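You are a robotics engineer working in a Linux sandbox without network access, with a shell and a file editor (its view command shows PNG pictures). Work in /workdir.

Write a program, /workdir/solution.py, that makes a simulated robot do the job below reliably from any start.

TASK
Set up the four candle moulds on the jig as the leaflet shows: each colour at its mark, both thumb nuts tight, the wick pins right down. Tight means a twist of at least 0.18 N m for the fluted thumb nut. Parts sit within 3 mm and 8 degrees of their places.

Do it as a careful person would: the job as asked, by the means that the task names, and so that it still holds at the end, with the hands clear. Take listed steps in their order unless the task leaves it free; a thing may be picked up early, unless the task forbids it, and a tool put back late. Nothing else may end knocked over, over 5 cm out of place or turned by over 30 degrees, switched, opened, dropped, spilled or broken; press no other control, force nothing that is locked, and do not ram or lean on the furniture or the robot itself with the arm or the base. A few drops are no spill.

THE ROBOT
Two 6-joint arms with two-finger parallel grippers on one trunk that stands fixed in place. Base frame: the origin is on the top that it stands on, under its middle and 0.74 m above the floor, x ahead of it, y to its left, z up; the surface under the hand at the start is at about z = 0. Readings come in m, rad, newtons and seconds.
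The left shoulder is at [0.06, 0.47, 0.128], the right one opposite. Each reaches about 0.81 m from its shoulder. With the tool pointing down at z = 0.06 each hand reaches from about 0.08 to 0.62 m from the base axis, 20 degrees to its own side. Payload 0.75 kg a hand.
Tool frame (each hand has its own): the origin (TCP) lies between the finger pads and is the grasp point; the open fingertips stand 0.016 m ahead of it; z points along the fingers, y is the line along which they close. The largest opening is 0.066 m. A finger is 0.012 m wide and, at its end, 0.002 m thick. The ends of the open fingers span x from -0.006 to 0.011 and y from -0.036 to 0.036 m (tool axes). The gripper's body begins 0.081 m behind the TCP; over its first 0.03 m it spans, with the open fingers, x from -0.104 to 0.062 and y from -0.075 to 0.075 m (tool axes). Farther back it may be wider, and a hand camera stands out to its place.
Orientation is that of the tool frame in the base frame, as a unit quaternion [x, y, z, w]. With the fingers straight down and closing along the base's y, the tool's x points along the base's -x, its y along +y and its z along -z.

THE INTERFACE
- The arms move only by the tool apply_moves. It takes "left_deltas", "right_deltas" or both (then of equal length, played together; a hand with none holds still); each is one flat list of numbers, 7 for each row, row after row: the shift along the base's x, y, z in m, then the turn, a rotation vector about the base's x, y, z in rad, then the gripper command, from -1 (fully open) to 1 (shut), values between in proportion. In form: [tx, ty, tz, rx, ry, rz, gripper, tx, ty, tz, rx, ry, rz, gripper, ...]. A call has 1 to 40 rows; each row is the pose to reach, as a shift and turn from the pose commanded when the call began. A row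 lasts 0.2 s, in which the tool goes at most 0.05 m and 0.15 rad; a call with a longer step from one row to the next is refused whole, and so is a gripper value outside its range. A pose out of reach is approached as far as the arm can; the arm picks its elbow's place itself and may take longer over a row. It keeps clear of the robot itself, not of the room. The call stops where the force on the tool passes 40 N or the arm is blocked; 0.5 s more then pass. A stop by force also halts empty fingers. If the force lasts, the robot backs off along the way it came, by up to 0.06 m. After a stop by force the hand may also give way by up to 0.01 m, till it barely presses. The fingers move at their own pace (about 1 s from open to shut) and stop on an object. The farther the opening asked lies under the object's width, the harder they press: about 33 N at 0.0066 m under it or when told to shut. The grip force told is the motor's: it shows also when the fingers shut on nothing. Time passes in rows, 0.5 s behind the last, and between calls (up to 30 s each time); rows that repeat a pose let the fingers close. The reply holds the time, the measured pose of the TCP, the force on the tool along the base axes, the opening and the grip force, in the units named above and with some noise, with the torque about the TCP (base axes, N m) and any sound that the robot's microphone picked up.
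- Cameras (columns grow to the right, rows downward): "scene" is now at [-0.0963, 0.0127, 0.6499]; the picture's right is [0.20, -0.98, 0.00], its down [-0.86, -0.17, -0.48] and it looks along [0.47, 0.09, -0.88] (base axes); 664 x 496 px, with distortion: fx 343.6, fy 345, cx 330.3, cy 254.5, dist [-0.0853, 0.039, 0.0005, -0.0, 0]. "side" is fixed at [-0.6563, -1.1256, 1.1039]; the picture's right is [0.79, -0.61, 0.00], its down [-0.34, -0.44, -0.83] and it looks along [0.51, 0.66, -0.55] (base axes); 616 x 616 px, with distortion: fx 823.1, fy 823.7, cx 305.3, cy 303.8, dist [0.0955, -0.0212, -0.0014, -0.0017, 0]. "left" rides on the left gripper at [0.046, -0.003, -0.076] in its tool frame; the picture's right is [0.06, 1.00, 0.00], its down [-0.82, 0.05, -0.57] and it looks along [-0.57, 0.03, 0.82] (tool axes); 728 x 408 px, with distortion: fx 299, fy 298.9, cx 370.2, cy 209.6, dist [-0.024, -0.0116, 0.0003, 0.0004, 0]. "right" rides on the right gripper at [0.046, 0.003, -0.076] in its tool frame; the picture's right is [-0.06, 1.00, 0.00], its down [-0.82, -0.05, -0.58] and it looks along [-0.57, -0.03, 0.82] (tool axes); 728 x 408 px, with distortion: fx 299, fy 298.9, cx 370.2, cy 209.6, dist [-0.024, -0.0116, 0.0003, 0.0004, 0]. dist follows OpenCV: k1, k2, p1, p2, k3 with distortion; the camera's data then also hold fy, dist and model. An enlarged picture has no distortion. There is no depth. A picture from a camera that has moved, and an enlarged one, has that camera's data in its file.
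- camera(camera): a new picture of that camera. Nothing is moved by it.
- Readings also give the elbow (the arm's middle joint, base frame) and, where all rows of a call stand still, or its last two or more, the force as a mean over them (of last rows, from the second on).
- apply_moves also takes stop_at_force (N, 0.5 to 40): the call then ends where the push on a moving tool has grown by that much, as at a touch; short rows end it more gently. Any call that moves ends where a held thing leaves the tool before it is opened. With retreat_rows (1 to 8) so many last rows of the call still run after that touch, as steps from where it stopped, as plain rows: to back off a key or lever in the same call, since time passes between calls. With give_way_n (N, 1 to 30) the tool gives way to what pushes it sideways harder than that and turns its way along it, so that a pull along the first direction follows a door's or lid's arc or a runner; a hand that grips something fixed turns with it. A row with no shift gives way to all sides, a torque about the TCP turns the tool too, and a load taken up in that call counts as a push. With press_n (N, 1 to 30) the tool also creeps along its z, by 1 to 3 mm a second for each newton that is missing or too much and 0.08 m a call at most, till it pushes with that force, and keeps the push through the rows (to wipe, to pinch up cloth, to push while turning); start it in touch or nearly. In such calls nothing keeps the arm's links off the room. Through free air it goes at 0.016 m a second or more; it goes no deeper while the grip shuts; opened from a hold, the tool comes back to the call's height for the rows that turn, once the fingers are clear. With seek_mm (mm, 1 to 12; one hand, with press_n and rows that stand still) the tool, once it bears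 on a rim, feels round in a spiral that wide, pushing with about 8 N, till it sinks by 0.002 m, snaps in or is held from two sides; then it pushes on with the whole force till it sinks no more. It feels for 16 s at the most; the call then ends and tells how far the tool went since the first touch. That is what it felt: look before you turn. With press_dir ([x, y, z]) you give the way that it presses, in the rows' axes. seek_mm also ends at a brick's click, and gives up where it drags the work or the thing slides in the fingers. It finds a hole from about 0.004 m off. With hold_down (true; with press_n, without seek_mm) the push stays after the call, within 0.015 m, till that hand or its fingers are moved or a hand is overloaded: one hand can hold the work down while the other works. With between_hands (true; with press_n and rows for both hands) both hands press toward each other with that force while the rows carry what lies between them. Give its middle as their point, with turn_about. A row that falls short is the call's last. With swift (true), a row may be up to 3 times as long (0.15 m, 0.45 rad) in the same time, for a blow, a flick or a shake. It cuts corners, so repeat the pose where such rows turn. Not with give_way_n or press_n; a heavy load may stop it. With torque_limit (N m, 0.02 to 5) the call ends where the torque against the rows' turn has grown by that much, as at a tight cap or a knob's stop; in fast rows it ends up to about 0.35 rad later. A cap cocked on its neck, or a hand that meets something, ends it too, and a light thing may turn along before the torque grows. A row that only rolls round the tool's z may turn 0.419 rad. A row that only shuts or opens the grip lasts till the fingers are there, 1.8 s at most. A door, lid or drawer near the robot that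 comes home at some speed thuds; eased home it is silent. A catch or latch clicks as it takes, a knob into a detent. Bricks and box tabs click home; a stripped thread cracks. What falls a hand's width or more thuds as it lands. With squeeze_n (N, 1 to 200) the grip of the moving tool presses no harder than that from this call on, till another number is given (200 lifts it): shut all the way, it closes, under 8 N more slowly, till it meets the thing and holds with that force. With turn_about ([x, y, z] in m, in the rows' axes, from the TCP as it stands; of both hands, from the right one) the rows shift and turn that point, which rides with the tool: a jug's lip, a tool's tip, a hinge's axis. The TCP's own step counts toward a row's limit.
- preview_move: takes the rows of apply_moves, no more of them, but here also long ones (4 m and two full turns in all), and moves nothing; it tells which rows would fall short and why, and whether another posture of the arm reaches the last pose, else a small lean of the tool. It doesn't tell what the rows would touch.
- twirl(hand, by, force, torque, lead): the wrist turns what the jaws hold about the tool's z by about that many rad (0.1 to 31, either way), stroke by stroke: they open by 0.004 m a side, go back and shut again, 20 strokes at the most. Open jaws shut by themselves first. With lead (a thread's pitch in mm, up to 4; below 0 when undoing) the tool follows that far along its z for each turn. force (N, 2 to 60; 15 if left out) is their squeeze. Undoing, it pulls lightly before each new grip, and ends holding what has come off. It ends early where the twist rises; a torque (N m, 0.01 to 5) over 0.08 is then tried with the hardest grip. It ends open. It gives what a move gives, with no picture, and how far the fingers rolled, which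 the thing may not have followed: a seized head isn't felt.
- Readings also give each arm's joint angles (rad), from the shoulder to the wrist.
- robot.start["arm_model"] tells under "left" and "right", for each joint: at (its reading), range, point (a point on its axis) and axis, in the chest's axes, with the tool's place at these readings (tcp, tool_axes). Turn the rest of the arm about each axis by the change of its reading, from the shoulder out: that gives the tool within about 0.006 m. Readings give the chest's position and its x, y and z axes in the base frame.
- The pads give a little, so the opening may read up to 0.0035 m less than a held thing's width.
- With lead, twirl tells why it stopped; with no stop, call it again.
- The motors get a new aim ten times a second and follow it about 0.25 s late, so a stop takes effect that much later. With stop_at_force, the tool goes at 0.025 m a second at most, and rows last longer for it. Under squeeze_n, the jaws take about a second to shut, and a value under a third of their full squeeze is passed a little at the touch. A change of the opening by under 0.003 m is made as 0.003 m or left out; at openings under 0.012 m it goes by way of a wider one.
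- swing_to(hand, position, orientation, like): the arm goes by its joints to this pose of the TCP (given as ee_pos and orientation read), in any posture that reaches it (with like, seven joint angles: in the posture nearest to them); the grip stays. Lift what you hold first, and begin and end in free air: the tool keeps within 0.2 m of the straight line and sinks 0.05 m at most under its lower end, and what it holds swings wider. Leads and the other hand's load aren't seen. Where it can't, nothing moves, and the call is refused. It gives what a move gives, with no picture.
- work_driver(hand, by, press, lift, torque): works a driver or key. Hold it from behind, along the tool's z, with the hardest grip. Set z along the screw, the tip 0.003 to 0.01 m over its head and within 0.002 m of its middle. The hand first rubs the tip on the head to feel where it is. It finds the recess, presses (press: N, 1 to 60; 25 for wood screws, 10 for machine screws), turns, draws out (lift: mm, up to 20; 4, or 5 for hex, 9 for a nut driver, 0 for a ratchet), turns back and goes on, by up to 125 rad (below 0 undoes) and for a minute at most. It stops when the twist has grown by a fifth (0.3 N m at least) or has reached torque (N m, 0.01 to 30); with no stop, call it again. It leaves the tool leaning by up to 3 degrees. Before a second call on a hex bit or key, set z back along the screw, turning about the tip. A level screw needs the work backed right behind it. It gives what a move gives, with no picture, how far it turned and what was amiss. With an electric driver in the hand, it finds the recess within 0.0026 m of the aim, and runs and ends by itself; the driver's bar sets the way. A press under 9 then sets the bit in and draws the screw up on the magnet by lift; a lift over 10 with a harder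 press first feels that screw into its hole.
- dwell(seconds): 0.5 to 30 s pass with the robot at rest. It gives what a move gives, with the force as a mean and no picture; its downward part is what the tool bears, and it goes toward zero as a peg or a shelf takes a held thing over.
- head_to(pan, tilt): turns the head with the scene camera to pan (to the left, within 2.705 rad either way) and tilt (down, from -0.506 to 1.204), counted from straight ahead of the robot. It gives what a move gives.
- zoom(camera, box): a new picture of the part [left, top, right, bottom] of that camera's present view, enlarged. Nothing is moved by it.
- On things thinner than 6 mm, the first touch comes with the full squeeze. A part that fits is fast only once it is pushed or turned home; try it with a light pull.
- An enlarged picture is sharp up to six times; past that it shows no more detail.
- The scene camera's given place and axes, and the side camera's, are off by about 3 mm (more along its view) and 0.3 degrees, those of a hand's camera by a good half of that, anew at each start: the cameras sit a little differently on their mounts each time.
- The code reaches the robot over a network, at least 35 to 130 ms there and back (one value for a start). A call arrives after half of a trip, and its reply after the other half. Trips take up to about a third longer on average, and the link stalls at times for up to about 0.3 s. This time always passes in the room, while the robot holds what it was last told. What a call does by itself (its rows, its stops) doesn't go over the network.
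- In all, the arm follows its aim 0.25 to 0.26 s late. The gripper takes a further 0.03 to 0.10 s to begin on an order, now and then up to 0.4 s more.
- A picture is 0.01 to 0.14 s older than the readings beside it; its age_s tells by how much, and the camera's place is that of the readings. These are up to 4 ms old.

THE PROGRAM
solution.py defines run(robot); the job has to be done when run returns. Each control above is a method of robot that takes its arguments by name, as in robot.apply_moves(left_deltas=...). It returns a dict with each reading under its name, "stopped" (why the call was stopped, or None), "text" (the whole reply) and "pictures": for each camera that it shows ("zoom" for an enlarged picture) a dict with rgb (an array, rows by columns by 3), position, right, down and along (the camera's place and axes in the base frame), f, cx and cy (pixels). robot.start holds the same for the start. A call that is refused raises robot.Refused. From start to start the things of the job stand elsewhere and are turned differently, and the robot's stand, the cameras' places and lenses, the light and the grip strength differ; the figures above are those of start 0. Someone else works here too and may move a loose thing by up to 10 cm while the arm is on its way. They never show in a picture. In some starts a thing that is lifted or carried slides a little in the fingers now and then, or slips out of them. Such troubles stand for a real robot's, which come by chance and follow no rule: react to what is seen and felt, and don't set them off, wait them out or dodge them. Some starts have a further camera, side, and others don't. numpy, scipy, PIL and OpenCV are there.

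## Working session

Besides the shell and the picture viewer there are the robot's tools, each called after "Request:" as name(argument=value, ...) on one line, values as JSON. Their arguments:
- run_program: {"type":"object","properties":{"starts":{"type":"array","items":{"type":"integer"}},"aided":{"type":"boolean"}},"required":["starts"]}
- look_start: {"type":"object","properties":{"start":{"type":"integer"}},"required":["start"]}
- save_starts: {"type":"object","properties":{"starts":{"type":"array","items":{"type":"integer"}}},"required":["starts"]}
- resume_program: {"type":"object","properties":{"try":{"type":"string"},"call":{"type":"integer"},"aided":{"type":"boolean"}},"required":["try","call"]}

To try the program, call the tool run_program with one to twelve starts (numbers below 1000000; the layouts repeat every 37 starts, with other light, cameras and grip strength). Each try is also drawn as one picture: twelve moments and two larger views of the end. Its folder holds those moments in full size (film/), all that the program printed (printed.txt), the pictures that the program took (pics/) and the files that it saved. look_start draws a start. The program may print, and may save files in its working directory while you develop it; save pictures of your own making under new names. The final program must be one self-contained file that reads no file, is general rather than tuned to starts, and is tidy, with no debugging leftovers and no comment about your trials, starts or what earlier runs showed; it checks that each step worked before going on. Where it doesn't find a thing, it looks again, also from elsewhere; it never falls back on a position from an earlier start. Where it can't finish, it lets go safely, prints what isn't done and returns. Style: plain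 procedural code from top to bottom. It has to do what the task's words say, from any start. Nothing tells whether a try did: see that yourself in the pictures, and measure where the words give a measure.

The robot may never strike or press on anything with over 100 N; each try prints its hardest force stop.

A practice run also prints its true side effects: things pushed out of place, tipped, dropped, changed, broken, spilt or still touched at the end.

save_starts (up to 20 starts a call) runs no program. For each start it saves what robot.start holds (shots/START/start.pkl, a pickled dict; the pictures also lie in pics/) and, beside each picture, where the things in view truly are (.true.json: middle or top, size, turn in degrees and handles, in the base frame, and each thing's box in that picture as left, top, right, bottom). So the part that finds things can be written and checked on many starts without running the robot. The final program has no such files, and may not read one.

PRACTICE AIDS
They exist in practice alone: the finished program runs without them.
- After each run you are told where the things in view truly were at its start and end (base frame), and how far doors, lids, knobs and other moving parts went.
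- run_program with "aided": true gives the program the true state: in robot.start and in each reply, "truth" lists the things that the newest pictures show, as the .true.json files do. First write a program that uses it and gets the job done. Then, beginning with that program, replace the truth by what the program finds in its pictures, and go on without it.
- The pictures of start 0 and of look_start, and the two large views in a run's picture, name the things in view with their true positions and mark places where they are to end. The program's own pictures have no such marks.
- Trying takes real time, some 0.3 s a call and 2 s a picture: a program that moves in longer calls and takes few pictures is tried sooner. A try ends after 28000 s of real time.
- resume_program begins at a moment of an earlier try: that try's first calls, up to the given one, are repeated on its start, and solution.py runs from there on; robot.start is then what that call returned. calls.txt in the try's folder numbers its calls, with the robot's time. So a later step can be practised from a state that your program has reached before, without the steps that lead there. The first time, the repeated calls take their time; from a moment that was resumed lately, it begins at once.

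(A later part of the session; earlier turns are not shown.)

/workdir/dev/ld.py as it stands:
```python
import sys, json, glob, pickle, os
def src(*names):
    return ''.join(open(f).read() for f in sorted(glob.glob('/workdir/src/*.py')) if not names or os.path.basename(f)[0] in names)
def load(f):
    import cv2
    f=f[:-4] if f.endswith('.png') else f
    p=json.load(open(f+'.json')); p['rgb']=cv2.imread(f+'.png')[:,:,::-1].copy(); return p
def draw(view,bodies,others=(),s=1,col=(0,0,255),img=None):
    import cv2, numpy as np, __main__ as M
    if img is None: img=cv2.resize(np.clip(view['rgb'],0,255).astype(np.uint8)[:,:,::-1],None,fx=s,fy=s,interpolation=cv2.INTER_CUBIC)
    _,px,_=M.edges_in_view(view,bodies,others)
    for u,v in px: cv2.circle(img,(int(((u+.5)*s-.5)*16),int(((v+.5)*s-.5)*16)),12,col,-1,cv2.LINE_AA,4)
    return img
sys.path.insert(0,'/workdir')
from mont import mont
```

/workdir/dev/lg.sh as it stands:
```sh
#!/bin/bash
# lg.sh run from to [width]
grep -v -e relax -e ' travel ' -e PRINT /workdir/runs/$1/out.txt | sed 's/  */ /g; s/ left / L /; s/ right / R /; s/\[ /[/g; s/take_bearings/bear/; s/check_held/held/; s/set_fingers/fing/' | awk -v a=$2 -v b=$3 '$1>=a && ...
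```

```bash
cd /workdir/dev; bash lg.sh 020_start13 130 335 200
```

```text
130 227 fit_held 1 True 0.85/1 [2.1 -0.4 0.1 -0.7 0.3 -0.7]
130 227 held R 0.85/1 change [2.1 -0.4 0.1 -0.7 0.3 -0.7] foot [3.5 22.4 18.1] axis [-0.3 -0.7 -57.2]
133 234 fit_held 1 True 0.83/1 [-0.0 0.0 -0.0 -0.0 -0.6 0. ]
133 234 held R 0.83/1 change [-0.0 0.0 -0.0 -0.0 -0.6 0. ] foot [3.4 22.5 18.1] axis [0.2 -0.8 -57.2]
133 234 bear R 0.83 [-0.4 0.7 -0.5 0.1 -0.2 0.1]
133 234 look_ahead purple seal held off [-122.74 -67.3 148.3 0.4 -0.4 -0. ]
134 236 bring_over 0.10 tool [137.3 -47.7 18.5 ] tilt 0.3 head 74.2 q [1.4 0.4 1.6 -0.0 1.0 0.0]
135 236 fit_held 1 True 0.85/1 [0.0 -0.1 0.1 -0.5 0.6 0.0]
135 236 held R 0.85/1 change [0.0 -0.1 0.1 -0.5 0.6 0.0] foot [3.4 22.4 18.3] axis [-0.4 -1.3 -57.2]
136 238 glide R moved [-0.2 -0.26 -20.4] off [-0.1 -0.0 2.3 0.0 0.3 0.0] F [0.7, 3.9, 14.7] w 7.4
138 240 fing R 20.40 w 20.3 N 0.1 moved [0.0 0.0 -0.0 0.0 -0.0 0.0]
139 240 ===== pink seal -> pink seal L 0.28 tilt -0.0 cant 0.0 head -74.9 20.0 at [114.7 -45.0 -0. ] to [237.8 279.0 16. ]
144 255 measure L pink seal 0.92/1 arm [0.0 0.0 -1.1 0.0 -0.0 0.0] part [114.8 -45.5 -0.2] -164.9 0.0
145 256 glide L moved [-1.22 -1.3 -32.4] off [-0.1 0.2 0.0 -0.1 0.2 -0.1] F [0.4, -3.1, 4.8] w 19.7
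146 256 measure L pink seal 0.87/1 arm [0.0 -0.0 0.1 0.0 -0.0 0. ] part [114.8 -45.3 -0.2] -164.9 0.0
147 258 glide L moved [1.2 -0.03 -12.7] off [1.0 -0.0 -0.9 -0.0 -0.1 0.2] F [-0.4, 3.1, 3.1] w 19.7
149 260 fing L 0.00 w 7.7 N 25.0 moved [-0.4 0.1 -0.2 0.0 0.1 0.0]
151 260 fit_held 1 True 0.80/1 [2.1 0.2 -0.2 0.8 0.1 0.7]
151 260 held L 0.80/1 change [2.1 0.2 -0.2 0.8 0.1 0.7] foot [3.7 -22.7 16.5] axis [-0.1 0.8 -57.2]
155 270 fit_held 1 True 0.86/1 [-0.0 0.0 0.1 2.0 -2.2 0.0]
155 270 held L 0.86/1 change [-0.0 0.0 0.1 2.0 -2.2 0.0] foot [3.7 -22.6 16.6] axis [2.0 2.8 -57.1]
155 270 bear L 0.83 [-0.2 0.3 0.5 0.0 -0.0 -0.0]
155 270 look_ahead pink seal held off [-0.11 -0.1 148.9 -0.0 -3.1 -0. ]
156 272 bring_over 0.28 tool [224.3 297.4 33.1] tilt 0.1 head 45.7 q [-0.7 -0.2 2.3 -0.0 1.0 -1.5]
157 272 fit_held 1 True 0.82/1 [-0.1 -0.0 0.1 -0.3 -0.7 -0.0]
157 272 held L 0.82/1 change [-0.1 -0.0 0.1 -0.3 -0.7 -0.0] foot [3.5 -22.7 16.8] axis [2.7 2.5 -57.1]
157 272 bear L 0.95 [0.3 -0.2 -0.1 -0.0 -0.1 0.0]
157 272 look_ahead pink seal held off [0.7 -0.21 38.3 0.1 -0.4 -0. ]
158 273 glide L moved [-0.8 -0.19 -10.7] off [-0.1 -0.3 0.5 -0.2 -0.0 0.1] F [0.0, -1.5, 4.8] w 7.7
159 273 fit_held 1 True 0.87/1 [-0.0 -0.0 0. -0.0 0.2 -0.0]
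159 273 held L 0.87/1 change [-0.0 -0.0 0. -0.0 0.2 -0.0] foot [3.4 -22.7 16.8] axis [2.5 2.4 -57.1]
159 273 bear L 0.85 [0. -0.2 0.1 -0.0 -0.0 0.0]
159 273 look_ahead pink seal held off [0.01 -0.6 27.7 -0.4 0.0 0. ]
160 275 glide L moved [-0.06 -0.2 -10.3] off [-0.0 -0.8 2.3 -0.1 0.0 0.0] F [-0.3, 2.5, 16.5] w 7.5
160 275 enter False
161 276 glide L moved [-0.43 0.3 17.0] off [-0.5 -0.4 -1.6 0.1 0.4 -0.0] F [0.0, -0.9, -8.5] w 7.7
162 278 glide L moved [1.29 0.0 -7. ] off [0.7 -0.4 0.3 0.0 -0.0 -0.0] F [0.8, -1.1, 5.4] w 7.7
163 278 fit_held 1 True 0.85/1 [-0.0 0. 0.0 0.0 -0.0 -0.0]
163 278 held L 0.85/1 change [-0.0 0. 0.0 0.0 -0.0 -0.0] foot [3.4 -22.7 16.8] axis [2.5 2.4 -57.1]
163 278 bear L 0.90 [-0.1 0.2 0.0 -0.0 -0.0 -0.0]
163 278 look_ahead pink seal held off [0.71 -0.1 27.3 0. -0.1 -0. ]
164 279 glide L moved [-0.2 -0.08 -10.0] off [0.5 -0.2 2.2 0.0 -0.1 -0.0] F [-1.0, 1.5, 19.6] w 7.5
164 279 enter False
165 281 glide L moved [-0.98 0.4 17.3] off [-0.4 0.2 -1.3 -0.0 0.0 0.0] F [-0.2, -0.6, -8.5] w 7.7
166 282 glide L moved [1.8 -0.17 -7.0] off [0.5 0.0 0.5 -0.0 -0.0 0.0] F [0.0, -1.4, 5.8] w 7.7
167 282 fit_held 1 True 0.85/1 [-0.0 -0.0 -0.0 -0.1 -0.1 -0.0]
167 282 held L 0.85/1 change [-0.0 -0.0 -0.0 -0.1 -0.1 -0.0] foot [3.3 -22.7 16.8] axis [2.7 2.3 -57.1]
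167 282 bear L 0.89 [0.1 -0.0 -0.0 -0.0 -0.0 -0.0]
167 282 look_ahead pink seal held off [1.54 0. 27.5 0.1 -0.0 -0. ]
168 283 glide L moved [-0.03 -0.0 -10.1] off [0.6 -0.0 2.4 0.1 -0.1 0.1] F [1.3, 0.2, 17.4] w 7.5
168 283 enter False
169 285 glide L moved [-1.51 0.6 17.1] off [-0.0 0.5 -1.4 0.1 0.2 0.0] F [1.1, 0.1, -8.6] w 7.7
170 286 glide L moved [-0.05 -1.3 -7.7] off [0.7 -0.8 -0.1 -0.2 0.0 0.0] F [2.3, -0.5, 5.6] w 7.7
171 286 fit_held 1 True 0.86/1 [0.0 0.0 -0.0 -0.0 0.4 0.0]
171 286 held L 0.86/1 change [0.0 0.0 -0.0 -0.0 0.4 0.0] foot [3.4 -22.7 16.7] axis [2.3 2.3 -57.2]
171 286 bear L 0.90 [0.0 0.1 -0.0 0.0 -0.0 0.0]
171 286 look_ahead pink seal held off [-0.07 -0.8 26.9 -0.5 0.3 0. ]
172 287 glide L moved [-0.28 0.6 -9.4] off [0.5 -0.0 2.3 -0.0 -0.1 0.1] F [0.5, 1.9, 19.8] w 7.5
172 287 enter False
173 288 glide L moved [-0.29 -0.2 17.4] off [-0.5 -0.2 -1.1 0.0 0.0 -0.0] F [0.8, -0.3, -8.5] w 7.7
174 289 glide L moved [1.03 1.1 -7.2] off [0.4 0.0 0.5 0.0 0.0 -0.0] F [0.1, -1.3, 5.4] w 7.7
175 289 fit_held 1 True 0.83/1 [-0.0 0.0 0.0 0.0 -0.1 -0. ]
175 289 held L 0.83/1 change [-0.0 0.0 0.0 0.0 -0.1 -0. ] foot [3.3 -22.7 16.8] axis [2.4 2.4 -57.1]
175 289 bear L 0.87 [-0.0 0.0 0.0 -0.0 -0.0 -0. ]
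175 289 look_ahead pink seal held off [0.43 0.9 27.5 0.1 -0.1 0. ]
176 291 glide L moved [0.29 0.2 -10.4] off [0.6 0.3 2.0 0.1 -0.2 0.0] F [-1.0, 2.3, 18.8] w 7.5
176 291 enter True
178 293 fing L 14.00 w 12.2 N 0.0 moved [-1.7 1.5 0.0 0.3 0.5 -0.2]
180 295 glide L moved [17.47 -17.4 0.4] off [0.3 0.5 -0.8 0.0 -0.1 -0.0] F [-7.6, 5.0, 0.8] w 42.6
181 295 bear L 0.78 [0.2 -0.0 0.0 0.0 0.1 0.1 ]
182 296 glide L moved [0.26 -0.7 -10.9] off [0.8 -0.2 0.2 -0.0 0.0 -0.0] F [1.9, 0.5, 6.5] w 42.4
183 298 glide raised Trouble('the L arm was stopped: stopped in row 8 (left hand): the force on the tool passed its limit at 48 N (the readings are from after the stop); the commanded pose is now the 
183 298 press_seal raised Trouble('the L arm was stopped: stopped in row 8 (left hand): the force on the tool passed its limit at 48 N (the readings are from after the stop); the commanded pose is now
183 298 TROUBLE Trouble('the L arm was stopped: stopped in row 8 (left hand): the force on the tool passed its limit at 48 N (the readings are from after the stop); the commanded pose is now the measu
185 301 regain_command L True [-0.19 0.0 0.2 0.0 0.0 -0.0]
198 307 survey missing ['pink seal']
211 318 bear L 0.79 [-0.0 -0.1 0.3 0.3 -0.1 -0.1]
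211 318 look_down_on [238.22 274.6 32. ] ('left', array([237.6, 368.8, 265.3]))
215 325 bear L 0.69 [-0.5 -0.1 -0.1 -0.2 0.0 -0.0]
215 325 look_down_on [238.22 274.6 32. ] ('left', array([407.2, 275.1 , 248.6]))
216 325 fit_anyhow pink seal 0.87 point [238.2 274.6 32. ] [239.3 280.4 31.6] lean 21.2 low 18.1
216 325 examine pink seal [252.75 286.0 5. ] [239.3 280.4 29.5 ] lean 21.2 low 16.0
216 325 hunt pink seal False [239.37 280.4 29.5 ] lean 21.2 low 16.0
216 325 ===== pink seal -> pink seal L 8.73 tilt -3.1 cant -9.3 head 43.4 20.0 at [238.8 279.1 25.7] to [237.8 279.0 16. ]
220 344 measure L pink seal 0.79/1 arm [0.4 -0.0 -1.6 0.0 0.0 0.0] part [237.7 279.4 25.6] -47.8 21.0
221 346 glide L moved [1.56 -5.9 -32.4] off [-0.5 -0.1 0.4 -0.1 0.0 -0. ] F [1.2, -0.2, 6.2] w 20.3
222 346 measure L pink seal 0.81/1 arm [-0.0 0.0 0.1 0. 0. -0. ] part [237.4 279.3 25.9] -47.8 21.1
223 347 glide L moved [1.59 -2.1 -14.4] off [0.2 0.3 2.6 0.0 -0.0 0.2] F [-1.6, 3.7, 18.9] w 21.0
224 348 glide L moved [-1.21 1.9 5.5] off [-0.3 0.7 -1.6 0.2 0.2 -0.1] F [0.6, -1.0, -8.5] w 20.3
225 349 glide L moved [1.46 -1.9 -5.5 ] off [0.4 0.3 2.6 -0.2 -0.0 -0.0] F [-0.2, 4.0, 21.6] w 21.1
226 350 glide L moved [-1.33 1.3 5.4] off [-0.2 0.1 -1.7 0.3 0.2 -0.0] F [1.0, 0.2, -8.3] w 20.3
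227 351 glide L moved [1.21 -1.8 -5.4] off [0.3 -0.2 2.6 -0.2 -0.0 -0.0] F [1.1, 2.2, 23.3] w 21.3
228 351 glide L moved [-1.58 2.2 6.4] off [-0.6 0.5 -0.7 0.3 0.1 -0.1] F [0.3, -0.3, -8.9] w 20.3
229 352 glide L moved [1.42 -1.5 -6.5] off [0.2 0.5 2.6 -0.0 -0.1 -0.1] F [-2.1, 5.3, 22.5] w 21.1
231 354 fing L 0.00 w 6.1 N 25.2 moved [1.2 1.4 -0. 0.0 -0.0 -0.3]
232 356 TROUBLE Trouble('the L arm was stopped: stopped in row 1 (left hand): the held thing left the tool; the commanded pose is now the measured one')
233 356 held raised Trouble('the pink seal has slipped out of the fingers')
235 358 fing L 12.00 w 12.0 N 0.0 moved [1.2 -1.1 0.3 -0.3 -0.3 0.0]
237 360 regain_command L True [0.21 -0.3 0.2 -0.1 -0.0 0.0]
250 366 survey missing ['pink seal']
263 377 bear L 0.80 [-0.0 0.0 1.9 0.1 -0.0 -0. ]
263 377 look_down_on [238.22 274.6 32. ] ('left', array([239.5, 367.6, 265.0]))
267 384 bear L 0.70 [-0.4 0.0 -0.3 -0.2 -0.0 -0.0]
267 384 look_down_on [238.22 274.6 32. ] ('left', array([407.9 , 274.2, 246.6]))
268 384 fit_anyhow pink seal 0.86 point [238.2 274.6 32. ] [239.3 280.2 31.4] lean 20.3 low 18.3
268 384 examine pink seal [252.75 286.0 5. ] [239.3 280.2 29.1] lean 20.3 low 16.0
268 384 hunt pink seal False [239.39 280.2 29.1] lean 20.3 low 16.0
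268 384 ===== pink seal -> pink seal L 8.67 tilt -4.3 cant 0.8 head 62.2 20.0 at [238.6 279.0 25.3] to [237.8 279.0 16. ]
272 404 measure L pink seal 0.82/1 arm [0.4 -0.0 -1.8 0.0 0.1 0.0] part [238.2 279.1 25.0] -27.3 18.6
273 406 glide L moved [-4.01 -3.1 -33.5] off [-0.3 -0.3 -1.0 -0.1 0.0 0.0] F [0.6, -0.2, 6.0] w 19.7
274 406 measure L pink seal 0.81/1 arm [-0. -0.0 0.5 -0. -0.0 0. ] part [237.9 279.4 25.4] -27.7 19.5
275 407 glide L moved [1.04 -0.2 -11.6] off [0.9 -0.5 4.1 -0.5 -0.2 0.3] F [-2.6, 3.5, 28.4] w 17.9
276 408 glide L moved [-1.33 1.1 4.8] off [-0.8 0.1 -1.0 -0.1 0.0 -0.0] F [0.0, -0.5, -8.8] w 19.7
277 408 glide L moved [1.43 -1.5 -4.6] off [1.0 -0.9 4.2 -0.4 -0.4 0. ] F [-3.1, 5.1, 31.7] w 17.8
278 409 glide L moved [-0.79 2.1 4.6] off [-0.2 0.7 -1.0 0.1 0.1 0.0] F [-1.2, -1.1, -8.1] w 19.7
279 410 glide L moved [2.15 -1.1 -4.7] off [2.3 0.0 4.1 -0.1 -0.3 0.0] F [-0.8, 5.5, 34.9] w 17.4
280 411 glide L moved [-2.25 0.4 4.3 ] off [-0.3 0.0 -1.5 0.1 0.2 0.0] F [0.3, -1.5, -7.5] w 19.7
281 412 glide L moved [1.52 -1.6 -4.3] off [1.6 -1.1 4.0 -0.3 -0.4 0.2] F [-4.3, 6.1, 34.9] w 17.8
283 414 fing L 0.00 w 8.3 N 24.8 moved [-0.9 0.4 0.3 0.1 0.1 0.2]
284 415 TROUBLE Trouble('the L arm was stopped: stopped in row 1 (left hand): the held thing left the tool; the commanded pose is now the measured one')
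285 415 held raised Trouble('the pink seal has slipped out of the fingers')
287 417 fing L 12.00 w 12.0 N 0.1 moved [1.1 -1.1 0.0 -0.3 -0.3 0.0]
289 420 regain_command L True [0.26 -0.1 0.1 -0.0 -0.1 -0. ]
302 426 survey missing ['pink seal']
315 438 bear L 0.78 [-0.2 0.1 1.4 0.1 -0.0 -0.0]
315 438 look_down_on [226.72 265.9 32. ] ('left', array([227.5 , 359.0, 262.5]))
319 444 bear L 0.70 [0.1 -0.3 0.1 -0.1 0.0 -0.0]
319 444 look_down_on [226.72 265.9 32. ] ('left', array([396.6, 264.7, 246.0]))
320 444 fit_anyhow pink seal 0.80 point [226.7 265.9 32. ] [238.1 278.8 29.0] lean 12.2 low 19.4
320 444 examine pink seal [240.75 277.0 5. ] [238.1 278.8 29.0] lean 12.2 low 19.4
320 444 hunt pink seal False [238.17 278.8 29.0] lean 12.2 low 19.4
320 444 ===== pink seal -> pink seal L 8.37 tilt 2.0 cant 10.8 head -131.1 20.0 at [239. 278.7 25.1] to [237.8 279.0 16. ]
323 458 measure L pink seal 0.84/1 arm [0.0 0.1 -0.3 0.0 0.0 0.0] part [238.6 279.1 24.5 ] 139.9 13.0
324 460 glide L moved [5.08 -7.3 -53.3] off [-0.3 0.1 -1.7 0.4 0.2 -0.0] F [0.5, -0.1, 5.5] w 20.3
325 460 measure L pink seal 0.75/1 arm [-0. -0. 0.1 -0. -0.0 0. ] part [238.5 279.3 24.0] 139.9 11.8
326 461 glide raised Trouble('the L arm was stopped: stopped in row 3 (left hand): the force on the tool passed its limit at 40 N (the readings are from after the stop); the commanded pose is now the 
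326 461 TROUBLE Trouble('the L arm was stopped: stopped in row 3 (left hand): the force on the tool passed its limit at 40 N (the readings are from after the stop); the commanded pose is now the measu
328 464 regain_command L True [0.33 -0.2 0.3 -0.0 -0.0 0.0]
```

```bash
cd /workdir/dev; cat v1.py; cat ../src/c_parts.py ../src/f_hand.py; python3 v1.py 020_start0 148 154 193 195 && cp pics/a.png pics/a0.png; python3 v1.py 020_start13 175 181 220 222 && cp pics/a.png pics/a1.png; ls pics | head
```

```text
from ld import *
exec(src('a','b','c','d','e','f','g','h','i'))
import re
def model_of(n,w):
    return JIG if n[0]=='jig' else RACK if n[0]=='rack' else hand_model(round(w*1000)) if n[0]=='hand' else part_model(*n)
@functools.cache
def files(run):
    N=[d['n'] for d in pickle.load(open(f'../runs/{run}/log.pkl','rb')) if d['call'] in('camera','zoom')]
    F=sorted(glob.glob(f'../runs/{run}/pics/*.png'),key=lambda f:int(os.path.basename(f).split('_')[0]))[-len(N):]
    return dict(zip(N,F))
def file_of(run,n): return files(run)[n]
def pic(run,n,box=None,s=1,tags=None):
    F=[f for f in pickle.load(open(f'../runs/{run}/fits.pkl','rb')) if f['n']==n and (not tags or f['tag'] in tags)]
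    p=load(file_of(run,n)); img=None
    for f in F:
        v=make_view(p,f['pose']); B=[(model_of(m,f['width']),T) for m,T in f['bodies']]; O=[(model_of(m,f['width']),T) for m,T in f['others']]
        img=draw(v,B,O,s,{'bear':(0,0,255),'held':(0,255,0),'meas':(255,0,0)}[f['tag']],img)
    if img is None: img=cv2.resize(p['rgb'][:,:,::-1],None,fx=s,fy=s,interpolation=cv2.INTER_CUBIC)
    if box: img=img[int(box[1]*s):int(box[3]*s),int(box[0]*s):int(box[2]*s)].copy()
    cv2.putText(img,f'{run[4:]} {n}',(3,14),0,0.5,(0,0,255),1,cv2.LINE_AA); return img
if __name__=='__main__':
    ims=[]; run=None; full=os.environ.get('FULL')
    for a in sys.argv[1:]:
        if '_' in a: run=a
        else: ims.append(pic(run,int(a),None if full else (180,0,560,280),1 if full else 1.25))
    mont(ims,'../pics/a.png',2 if full else 3)
# ---------------------------------------------------------------- the kit (mm)

COLOURS = ("pink", "teal", "yellow", "purple")
SIDES = dict(zip(COLOURS, (0, 4, 6, 8)))
BORE = dict(zip(COLOURS, (18.95, 16.0, 18.0, 18.5)))
STATION_Y = dict(zip(COLOURS, (128, 38, -38, -128)))
STUD_Y = (83, -83)
PLATE_TOP, SPIGOT_TOP, STUD_TOP = 16, 34, 130
SEAT_Z = {"seal": 16, "tube": 24, "cap": 87, "bar": 101, "nut": 111, "pin": 22}
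HEIGHT = {"seal": 8, "tube": 70, "cap": 23, "bar": 10, "nut": 16, "pin": 108}
REVERSIBLE = ("seal", "tube", "bar")
RACK_TOP, RACK_PITCH, PIN_FOOT = 40, 40, 4.5


def jig_model():
    model = new_model()
    add_solid(model, 4, (43.5, 168.5), 0, PLATE_TOP)
    add_rim(model, 4, (44.4, 169.4), PLATE_TOP - 0.4)
    for colour in COLOURS:
        sides, half, at = SIDES[colour], BORE[colour] - 0.5, (0, STATION_Y[colour])
        spigot = new_model()
        add_prism(spigot, sides, half, PLATE_TOP, SPIGOT_TOP - 2)
        add_solid(spigot, sides, half - 2, PLATE_TOP, SPIGOT_TOP, bore=6.4)
        add_rim(spigot, sides, half - 2, SPIGOT_TOP)
        add_rim(spigot, sides, 6.4, SPIGOT_TOP)
        add_model(model, spigot, make_pose([0, at[1] * MM, 0], rot_z(90 * DEG)))
        add_rim(model, 4, (4, 15), PLATE_TOP + 0.2, (-38.1, at[1]))
    for y in STUD_Y:
        add_solid(model, 0, 3.8, PLATE_TOP, STUD_TOP - 1, (0, y))
        add_flanks(model, 0, 3.8, PLATE_TOP, STUD_TOP - 1.5, (0, y))
        add_rim(model, 0, 3.6, STUD_TOP - 0.6, (0, y))
        add_rim(model, 0, 3.8, PLATE_TOP, (0, y))
    return model


def part_model(kind, colour=None):
    """A part with its origin in the middle of its foot."""
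    model, sides, bore = new_model(), SIDES.get(colour), BORE.get(colour)
    if kind == "seal":
        add_prism(model, sides, bore + 7.9, 0.4, 7.6, bore=bore + 0.15)
    elif kind == "tube":
        add_prism(model, sides, bore + 3.3, 0.4, 69.6, bore=bore - 0.15)
    elif kind == "cap":
        add_solid(model, sides, bore + 4.9, 6.6, 13.6, bore=bore - 4.6)
        add_flanks(model, sides, bore + 4.9, 6.6, 13.6)
        for half, z in ((bore + 4.9, 6.6), (bore + 4.9, 13.6), (bore - 4.6, 13.6)):
            add_rim(model, sides, half, z)
        add_solid(model, sides, bore - 0.6, 0.4, 6.6, bore=bore - 4.6)
        for half in (bore - 0.8, bore - 4.6):
            add_rim(model, sides, half, 0.3)
        add_solid(model, 0, 6.2, 0, 22.4)
        add_flanks(model, 0, 6.25, 13.6, 22)
        add_rim(model, 0, 6.25, 22.5)
        add_rim(model, 0, 3.8, 22.9)
    elif kind == "bar":
        add_prism(model, 4, (57.9, 10), 0.4, 9.9)
        for x, radius in ((-45, 6.85), (0, 4.4), (45, 6.85)):
            for z in (0.4, 9.9):
                add_rim(model, 0, radius, z, (x, 0))
    elif kind == "nut":
        add_prism(model, 12, 14.4, 5.8, 15.3)
        add_rim(model, 0, 4.2, 15.6)
        add_prism(model, 0, 8.8, 0.3, 5.8)
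        add_rim(model, 0, 4.2, 0.2)
    else:
        model["black"] = True
        add_prism(model, 0, 8.8, 91, 106)
        add_rim(model, 0, 6.95, 108.2)
        add_solid(model, 0, 1.95, 2.5, 91)
        add_flanks(model, 0, 1.95, 2.5, 91)
        add_solid(model, 0, 1.2, 0.2, 2.5)
        add_rim(model, 0, 1.2, 0.2)
    return model


# ---------------------------------------------------------------- the hands and their cameras

TIP = 16 * MM


def add_hull(model, points):
    planes = np.unique(np.round(ConvexHull(np.array(points) * MM).equations, 6), axis=0)
    model["solids"].append((planes * [1, 1, 1, -1], None))
    model["corners"] += [np.array(p) * MM for p in points if p[2] < 0]


@functools.cache
def hand_model(opening):
    """The gripper in the tool frame (opening in mm): its bulk, and the edges of the fingers that its camera sees."""
    model, half = dict(new_model(), corners=[]), opening / 2
    for s in (-1, 1):
        add_line(model, (8.2, s * (half + 2.6), 15.9), (15.6, s * (half + 17.3), -20))
        add_line(model, (8.2, s * (half + 0.1), 15.9), (-1.5, s * (half + 0.1), 15.9))
        add_line(model, (-1.5, s * (half + 0.1), 15.9), (-19, s * (half + 4.8), -35))
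        add_hull(model, [(x, s * (half + y), z) for xs, ys, z in (
            ((-4, 9), (-0.4, 3), 16.5), ((-14, 17), (2, 19), -20), ((-27, 28), (4, 28), -54), ((-25, 25), (2, 28), -81))
            for x in xs for y in ys])
    for xs, ys, zs in (((-27, 23), (-76, 76), (-112, -80)), ((20, 60), (-11, 11), (-98, -79)),
                       ((-112, -58), (-23, 23), (-145, -92)), ((-60, 30), (-30, 30), (-230, -108))):
        add_hull(model, [(x, y, z) for x in xs for y in ys for z in zs])
    return model


def hand_body(hand, pose=None):
    return hand_model(round(arms[hand]["width"] / MM)), tool_pose(hand) if pose is None else pose


def snap(hand):
    """A picture of the hand's camera, placed by what is known of the arm."""
    view = make_view(cell["robot"].camera(camera=hand)["pictures"][hand])
    view["pose"] = tool_pose(hand) @ arms[hand]["eye"]
    return view


def find_fingers(hand, views):
    """Finds how the camera sits on the hand, from where it sees the open fingers."""
    fingers, eye = dict(hand_model(66), solids=[]), arms[hand]["eye"]
    brightest = np.max([view["rgb"].max(2) for view in views], 0)
    view = dict(views[0], pose=eye, cache={}, rgb=np.repeat(np.clip(brightest, 30, 160)[..., None], 3, 2))
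    motion, share, _ = fit_edges([view], [(fingers, np.eye(4))], [2 * MM] * 3 + [0.003] * 3, pivot=eye[:3, 3],
                                 reaches=(24, 16, 8, 4, 2))
    if share > 0.6:
        arms[hand]["eye"] = inverse(motion) @ eye
    return share > 0.6


def arm_doubt(hand):
    """The covariance of the tool's pose; what was learnt locally fades as the arm moves on."""
    arm = arms[hand]
    keep = np.exp(-length((arm["q"] - arm["looked at"]) * [1, 1, 1, 0.5, 0.5, 0.3]) / 0.4 - 0.02)
    scale = np.r_[np.ones(len(ERROR_DOUBT) - 6), [keep] * 6]
    arm["doubt"] = arm["doubt"] * np.outer(scale, scale) + np.diag(ERROR_DOUBT ** 2 * (1 - scale ** 2))
    arm["error"], arm["looked at"] = arm["error"] * scale, arm["q"].copy()
    B = error_basis(hand, arm["q"])
    return B @ arm["doubt"] @ B.T


def learn_pose(hand, motion, prior, cov):
    """Takes in a fit that had to move the room by this motion: in truth the tool is off by its inverse."""
    arm, B = arms[hand], error_basis(hand, arms[hand]["q"])
    before = tool_pose(hand)
    gain = arm["doubt"] @ B.T @ np.linalg.inv(prior)
    step = gain @ gap(inverse(motion) @ before, before)
    arm["error"] = arm["error"] + step
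    arm["doubt"] = arm["doubt"] - gain @ (prior - cov) @ gain.T
    arm["error"][-6:] += gap(nudged(before, B @ step), tool_pose(hand))


def turned_onto(view, bodies, others, reach, rolls):
    """The motion about the camera that lays the bodies' edges best on the picture's, by search."""
    eye, axes, best = view["pose"][:3, 3], view["pose"][:3, :3], (-1, np.eye(4))
    for roll in rolls:
        motion = nudged(np.eye(4), np.r_[0, 0, 0, roll * axes[:, 2]], eye)
        _, pixels, normals = edges_in_view(view, [(model, motion @ pose) for model, pose in bodies], others)
        if len(pixels) > 20:
            shift, score = best_shift(view, pixels, normals, reach, 2.0)
            a, b = (axes @ np.r_[(pixels.mean(0) + s - view["centre"]) / view["f"], 1] for s in (0, shift))
            if score > best[0]:
                best = score, nudged(motion, np.r_[0, 0, 0, np.cross(a / length(a), b / length(b))], eye)
    return best[1]


def take_bearings(hand, view, bodies, others):
    """Corrects what is known of the arm from things of known place in its picture; tells how well they fitted."""
    prior, tool = arm_doubt(hand), tool_pose(hand)
    view["pose"] = tool @ arms[hand]["eye"]
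    others = others + [hand_body(hand)]
    rough = np.sqrt(np.trace(prior[3:, 3:])) > 1.5 * DEG
    best = (0, None, None)
    for reach in (44,) if rough else (0, 20):
        guess = turned_onto(view, bodies, others, reach, np.arange(-6, 7, 2) * DEG * rough if rough else [0]) if reach else np.eye(4)
        motion, share, cov = fit_edges([view], [(model, guess @ pose) for model, pose in bodies], prior, others, tool[:3, 3],
                                       (16, 12, 8, 6, 4, 2, 2) if rough else (8, 6, 4, 2, 2), inverse(guess))
        best = max(best, (share, motion @ guess, cov), key=lambda fit: fit[0])
        if share > 0.6:
            break
    if best[0] > 0.45:
        learn_pose(hand, best[1], prior, best[2])
        view["pose"] = tool_pose(hand) @ arms[hand]["eye"]
    return best[0]

cp: cannot stat 'pics/a.png': No such file or directory
cp: cannot stat 'pics/a.png': No such file or directory
ls: cannot access 'pics': No such file or directory
```

```bash
cd /workdir/src; cat a_base.py e_arm.py
```

```text
"""Sets up the four candle moulds on the jig in the leaflet's order: seals, tubes, caps, bars, nuts, wick pins.

Every part is found in the head camera, measured again in the hand camera before it is gripped, and steered
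onto its place by fitting wire models of the jig and of the held part to the hand camera's pictures.
Lengths are in metres and angles in radians; a pose is a 4 x 4 matrix in the base frame.
"""
import functools
import itertools

import cv2
import numpy as np
from scipy.spatial import ConvexHull, cKDTree
from scipy.spatial.transform import Rotation

MM = 0.001
DEG = np.pi / 180


# ---------------------------------------------------------------- poses

def rot_z(a):
    return np.array([[np.cos(a), -np.sin(a), 0], [np.sin(a), np.cos(a), 0], [0, 0, 1.0]])


def rot_y(a):
    return np.array([[np.cos(a), 0, np.sin(a)], [0, 1.0, 0], [-np.sin(a), 0, np.cos(a)]])


def rot_of(vector):
    return cv2.Rodrigues(np.array(vector, float))[0]


def vec_of(R):
    return Rotation.from_matrix(R).as_rotvec()


def make_pose(p, R=None):
    T = np.eye(4)
    T[:3, 3] = p
    if R is not None:
        T[:3, :3] = R
    return T


def inverse(T):
    return make_pose(-T[:3, :3].T @ T[:3, 3], T[:3, :3].T)


def carry(T, points):
    return np.asarray(points) @ T[:3, :3].T + T[:3, 3]


def shifted(T, d):
    return make_pose(T[:3, 3] + d, T[:3, :3])


def spun(T, a):
    """The pose turned about its own z."""
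    return T @ make_pose([0, 0, 0], rot_z(a))


def nudged(T, x, pivot=None):
    """The pose turned by x[3:] about the pivot (its own origin if none is given) and shifted by x[:3]."""
    pivot = T[:3, 3] if pivot is None else pivot
    R = rot_of(x[3:])
    return make_pose(pivot + R @ (T[:3, 3] - pivot) + x[:3], R @ T[:3, :3])


def gap(A, B):
    """The shift and turn that take pose B to pose A."""
    return np.r_[A[:3, 3] - B[:3, 3], vec_of(A[:3, :3] @ B[:3, :3].T)]


def yaw_of(T):
    return np.arctan2(T[1, 0] - T[0, 1], T[0, 0] + T[1, 1])


def lean_of(T):
    return np.arccos(np.clip(T[2, 2], -1, 1))


def stands(T):
    return lean_of(T) < 8 * DEG


def wrap(a, period=2 * np.pi):
    return (a + period / 2) % period - period / 2


def length(v):
    return np.linalg.norm(v, axis=-1)


# ---------------------------------------------------------------- the arms

HANDS = ("left", "right")
SHOULDER = {"left": np.array([0.06, 0.47, 0.128]), "right": np.array([0.06, -0.47, 0.128])}
SIGNS = {"left": np.array([-1, 1, 1, -1, 1, -1]), "right": np.ones(6)}
UPPER_ARM, FOREARM, WRIST_TO_TCP, BEND = 0.30594, 0.300, 0.1997, 0.1974
LOWEST = np.array([-2.6, -1.7, 0.62, -2.6, 0.3, -2.98])
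HIGHEST = np.array([2.6, 1.15, 2.72, 2.6, 2.15, 2.98])
SAG_AND_FRICTION = np.array([[0, 3.0], [-22.8, 17.6], [-5.6, 8.5], [0, 3.5], [0, 4.6], [0, 3.0]]) * 1e-3
SCATTER = np.array([2, 2.8, 4, 2, 3.3, 2.5]) * 1e-3
FULL_OPEN = 66 * MM
MAST = np.linspace([0, 0, 0.07], [-0.16, 0, 0.57], 26)
LOCAL_DOUBT = np.r_[[1.2 * MM] * 3, [0.25 * DEG] * 3]
ERROR_DOUBT = np.r_[[0.03] * 6, [5 * MM] * 3, [0.015] * 3, [0.7 * MM] * 3, [0.003] * 3, 0.05, 0.05, 0.1, 0.1, LOCAL_DOUBT]

cell = {}
arms = {}


class Trouble(Exception):
    """A step has gone wrong and has to be begun again."""


def attitude(heading, tilt=0.0, cant=0.0):
    """Fingers down, the hand camera looking toward the heading, the fingertips swung that way by the tilt and aside by the cant."""
    return rot_z(heading) @ rot_of([cant, 0, 0]) @ rot_y(-tilt) @ np.diag([-1.0, 1, -1])


def forward(hand, q):
    """The tool's pose at these joint angles, and its Jacobian."""
    waist = rot_z(q[0])
    forearm = waist @ rot_y(q[1] + q[2])
    rolled = forearm @ rot_z(q[3])
    R = rolled @ rot_y(q[4]) @ rot_z(q[5])
    elbow = SHOULDER[hand] + waist @ rot_y(q[1] + BEND)[:, 2] * UPPER_ARM
    wrist = elbow + forearm[:, 2] * FOREARM
    p = wrist + R[:, 2] * WRIST_TO_TCP
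    axes = np.array([[0, 0, 1.0], waist[:, 1], waist[:, 1], forearm[:, 2], rolled[:, 1], R[:, 2]])
    hinges = np.array([SHOULDER[hand], SHOULDER[hand], elbow, wrist, wrist, wrist])
    return make_pose(p, R), np.vstack([np.cross(axes, p - hinges).T, axes.T])


def backward(hand, T, roll=0.0):
    """The joint angles for a pose, with the wrist's roll nearest to the one given; out of reach the arm is straight."""
    w = T[:3, 3] - T[:3, 2] * WRIST_TO_TCP - SHOULDER[hand]
    waist = np.arctan2(w[1], w[0])
    bend = np.arccos(np.clip((w @ w - UPPER_ARM ** 2 - FOREARM ** 2) / (2 * UPPER_ARM * FOREARM), -1, 1))
    raised = np.arctan2(length(w[:2]), w[2]) - np.arctan2(FOREARM * np.sin(bend), UPPER_ARM + FOREARM * np.cos(bend))
    M = (rot_z(waist) @ rot_y(raised + bend)).T @ T[:3, :3]
    return np.array([waist, raised - BEND, bend + BEND, np.arctan2(M[1, 2], M[0, 2]), np.arccos(np.clip(M[2, 2], -1, 1)),
                     roll + wrap(np.arctan2(M[2, 1], -M[2, 0]) - roll)])


def margin_of(q):
    return min((q - LOWEST).min(), (HIGHEST - q).min())


def about(offset):
    """Takes a shift and turn about one point to the same motion about a point that lies offset from it."""
    M = np.eye(6)
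    M[:3, 3:] = np.cross(offset, np.eye(3))
    return M


def error_basis(hand, q):
    """How the true tool pose follows from joint offsets, the arm's mount, the tool's mount, sag and a local rest."""
    T, J = forward(hand, q)
    out = length((T[:3, 3] - 0.15 * T[:3, 2] - SHOULDER[hand])[:2])
    sag = np.c_[J[:, 1] * (out - 0.45), J[:, 2] * (np.sin(q[1] + q[2]) - 1), J[:, 3] * J[2, 3], J[:, 4] * J[2, 4]]
    return np.hstack([J, about(T[:3, 3] - SHOULDER[hand]), np.kron(np.eye(2), T[:3, :3]), sag, np.eye(6)])


def tool_pose(hand, q=None):
    """Where the tool truly is at these joint readings, as far as the pictures have told."""
    q, error = arms[hand]["q"] if q is None else q, arms[hand]["error"]
    return nudged(forward(hand, q + error[:6])[0], error_basis(hand, q)[:, 6:] @ error[6:])


def joints_for(hand, T, roll=0.0):
    """The joint readings at which the tool truly has this pose."""
    error = arms[hand]["error"]
    q = backward(hand, T, roll)
    for _ in range(2):
        q = backward(hand, nudged(T, -error_basis(hand, q)[:, 6:] @ error[6:]), roll) - error[:6]
    return q


def take_readings(reply):
    for hand, arm in arms.items():
        q = np.array(reply[hand + "_joint angles"])[[0, 1, 3, 4, 5, 6]] * SIGNS[hand]
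        T, J = forward(hand, q)
        read = make_pose(reply[hand + "_ee_pos"], Rotation.from_quat(reply[hand + "_orientation"]).as_matrix())
        weighed = J.T / np.square([0.1 * MM] * 3 + [0.0007] * 3)
        arm["q"] = q + np.linalg.solve(weighed @ J + np.eye(6) / 0.0006 ** 2, weighed @ gap(read, T))
        arm["width"], arm["squeeze"] = reply[hand + "_width"], reply[hand + "_grip_force"]
        arm["twist"] = -read[:3, 2] @ reply[hand + "_torque"]
    return reply


def set_up_arms(start):
    for hand in HANDS:
        arms[hand] = {"error": np.zeros(len(ERROR_DOUBT)), "doubt": np.diag(ERROR_DOUBT ** 2), "opening": FULL_OPEN,
                      "lag": np.zeros((6, 2)), "lag doubt": np.array([np.diag([0.7, 0.4]) * s * s for s in SCATTER]),
                      "holds": None, "in step": False, "knows jig": False}
    take_readings(start)
    for hand, arm in arms.items():
        arm["command"], arm["looked at"] = arm["q"].copy(), arm["q"].copy()
        arm["eye"] = inverse(forward(hand, arm["q"])[0]) @ make_view(start["pictures"][hand])["read"]


def lag_at(hand, q):
    """For each joint, how far its command must be ahead for the weight, and for friction either way."""
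    out = UPPER_ARM * np.sin(q[1] + BEND) + FOREARM * np.sin(q[1] + q[2])
    return SAG_AND_FRICTION + arms[hand]["lag"] + np.outer(np.eye(6)[1], [-0.056, 0.038]) * (out - 0.45)


def lose_command(hand):
    """After a call that ends where it likes, the command is taken to lie where the arm has come to rest."""
    arms[hand]["command"], arms[hand]["in step"] = arms[hand]["q"].copy(), False


def regain_command(hand):
    """In free air, an absolute move to about where the tool is makes its commanded pose known again."""
    arm = arms[hand]
    command = np.clip(arm["q"] + lag_at(hand, arm["q"]) @ [1, 0], LOWEST, HIGHEST)
    T, like = forward(hand, command)[0], np.insert(arm["q"] * SIGNS[hand], 2, 0)
    try:
        take_readings(cell["robot"].swing_to(hand=hand, position=T[:3, 3].tolist(), like=like.tolist(),
                                             orientation=Rotation.from_matrix(T[:3, :3]).as_quat().tolist()))
        arm["command"], arm["in step"] = command, True
    except cell["robot"].Refused:
        pass


def strays(hand, q, shift, turn):
    """Whether the tool is farther than by a shift or a turn from where these joint angles would have it."""
    off = gap(forward(hand, q)[0], forward(hand, arms[hand]["q"])[0])
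    return length(off[:3]) > shift or length(off[3:]) > turn


def send(hand, commands, turn=0.13, **options):
    """Plays joint commands, in as many rows and calls as they need; a row turns by no more than turn."""
    arm, rows, last = arms[hand], [], arms[hand]["command"]
    for command in commands:
        steps = np.array([forward(hand, q)[1] @ (command - last) for q in np.linspace(last, command, 3)])
        count = max(length(steps[:, :3]).max() / 0.044, length(steps[:, 3:]).max() / turn, np.abs(command - last).max() / turn)
        rows += list(np.linspace(last, command, int(count) + 2)[1:])
        last = command
    grip = float(np.clip(1 - 2 * arm["opening"] / FULL_OPEN, -1, 1))
    while rows:
        count = 40 if np.abs(np.array(rows[:40]) - arm["command"]).sum(1).max() < 2.8 else 16
        part, rows = rows[:count], rows[count:]
        start = forward(hand, arm["command"])[0]
        deltas = [float(v) for q in part for v in np.r_[gap(forward(hand, q)[0], start), grip]]
        reply = take_readings(cell["robot"].apply_moves(**{hand + "_deltas": deltas}, **options))
        arm["command"] = part[-1]
        if reply["stopped"] or strays(hand, part[-1] - lag_at(hand, part[-1])[:, 0], 50 * MM, 20 * DEG):
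            lose_command(hand)
            raise Trouble(f"the {hand} arm was stopped: {reply['stopped'] or 'it does not follow'}")


def drive(hand, path, free=True):
    """Leads the joints through these readings; each command is ahead by what weight and friction hold back.

    Moves through free air teach how much that is, or show that the arm is out of step with its command.
    """
    arm, commands = arms[hand], []
    last, way, run = arm["q"], np.zeros(6), np.zeros(6)
    for q in path:
        moves = np.abs(q - last) > np.where(way * (q - last) > 0, 0, 0.001)
        turned = moves & (np.sign(q - last) != way)
        run = np.where(turned, 0, run) + moves * np.abs(q - last)
        way, last = np.where(moves, np.sign(q - last), way), np.where(moves, q, last)
        commands.append(last + (lag_at(hand, last) * np.c_[np.ones(6), way]).sum(1))
    send(hand, commands)
    if free and strays(hand, last, 11 * MM, 2.5 * DEG):
        arm["in step"], arm["lag"] = False, arm["lag"] / 2
    if free and arm["in step"]:
        for j in np.flatnonzero(run > 0.006):
            H, P = np.array([1, way[j]]), arm["lag doubt"][j] + np.diag([0.02, 0.004]) * SCATTER[j] ** 2
            gain = P @ H / (H @ P @ H + SCATTER[j] ** 2)
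            arm["lag"][j] += gain * np.clip(last[j] - arm["q"][j], -3 * SCATTER[j], 3 * SCATTER[j])
            arm["lag doubt"][j] = P - np.outer(gain, H @ P)


def relax(hand):
    """Takes the push off the tool where it stands."""
    drive(hand, [arms[hand]["q"]], free=False)


def set_fingers(hand, opening, **options):
    relax(hand)
    arms[hand]["opening"] = float(np.clip(opening, 0, FULL_OPEN))
    send(hand, [arms[hand]["command"]], **options)


def glide(hand, goal, step=0.02, free=True):
    """Moves the tool along a straight line, by about step metres a row."""
    start, path = tool_pose(hand), [arms[hand]["q"]]
    way = gap(goal, start)
    for s in np.linspace(0, 1, int(max(length(way[:3]) / step, length(way[3:]) / 0.12)) + 2)[1:]:
        path.append(joints_for(hand, nudged(start, s * way), path[-1][5]))
    if margin_of(path[-1]) < -0.06:
        raise Trouble(f"the {hand} arm does not reach that far")
    drive(hand, path[1:], free=free)


def eased(hand, T, roll=0.0):
    """The joints for a pose in passing; where the arm does not reach it, the tool leans outward until it does."""
    out = T[:3, 3] - SHOULDER[hand]
    axis = np.array([out[1], -out[0], 0]) / length(out[:2])
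    for lean in np.arange(0, 60, 2) * DEG:
        q = joints_for(hand, nudged(T, np.r_[0, 0, 0, lean * axis]), roll)
        if q[2] > LOWEST[2] and q[4] < HIGHEST[4]:
            break
    return q


def along_line(hand, start, end, roll):
    """The joints along a straight way on which the tool does not turn."""
    way = end[:3, 3] - start[:3, 3]
    return [eased(hand, shifted(start, s * way), roll) for s in np.linspace(0, 1, int(length(way) / 0.03) + 2)]


def raised(T, height):
    """The pose taken up to a height, and further if the back of a tilted hand hangs lower than its fingertips."""
    overhang = max(0.112 * T[2, 0] + 0.108 * T[2, 2], 0)
    return shifted(T, [0, 0, max(height + overhang - T[2, 3], 0)])


def roomy(T):
    """The pose moved away from tall things until the hand can turn freely."""
    tall = np.vstack([cell.get("big things", np.zeros((0, 3))), MAST + [0.03, 0.02, 0], MAST + [0.03, -0.02, 0]])
    tall = tall[tall[:, 2] > 0.2, :2]
    for _ in range(3):
        away = T[:2, 3] - tall[length(T[:2, 3] - tall).argmin()]
        T = shifted(T, np.r_[away * max(0.145 / length(away) - 1, 0), 0])
    return T


def way_out(hand, T, roll, height):
    """The joints along the way from a pose straight up to a height, and on to where the hand can turn."""
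    top = raised(T, height)
    return along_line(hand, T, top, roll) + along_line(hand, top, roomy(top), roll)[1:]


def travel(hand, goal, height):
    """Takes the tool up to a height, across, and down to the goal."""
    for _ in range(2):
        up = way_out(hand, tool_pose(hand), arms[hand]["q"][5], height)
        if not arms[hand]["in step"]:
            drive(hand, up[1:], free=False)
            regain_command(hand)
            up = up[-1:] * 2
        down = way_out(hand, goal, joints_for(hand, goal)[5], height)[::-1]
        across = np.linspace(up[-1], down[0], int(np.abs(down[0] - up[-1]).max() / 0.1) + 2)[1:-1]
        across = [eased(hand, roomy(raised(tool_pose(hand, q), height)), q[5]) for q in across]
        drive(hand, up[1:] + up[-1:] + across + down[:1] + down)
        if not strays(hand, down[-1], 11 * MM, 2.5 * DEG):
            return
    raise Trouble(f"the {hand} arm does not get to where it is sent")


def park(hand):
    """Takes the hand out to its own side, clear of the work and of the head camera's view."""
    goal = make_pose(SHOULDER[hand] + [0.21, 0, 0.172], attitude(0))
    if length(tool_pose(hand)[:3, 3] - goal[:3, 3]) > 0.04:
        travel(hand, goal, 0.2)
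```

```bash
cd /workdir/dev; FULL=1 python3 v1.py 020_start0 148 154 195 020_start13 175 181 222; ls ../pics/a.png
```

```text
../pics/a.png
```

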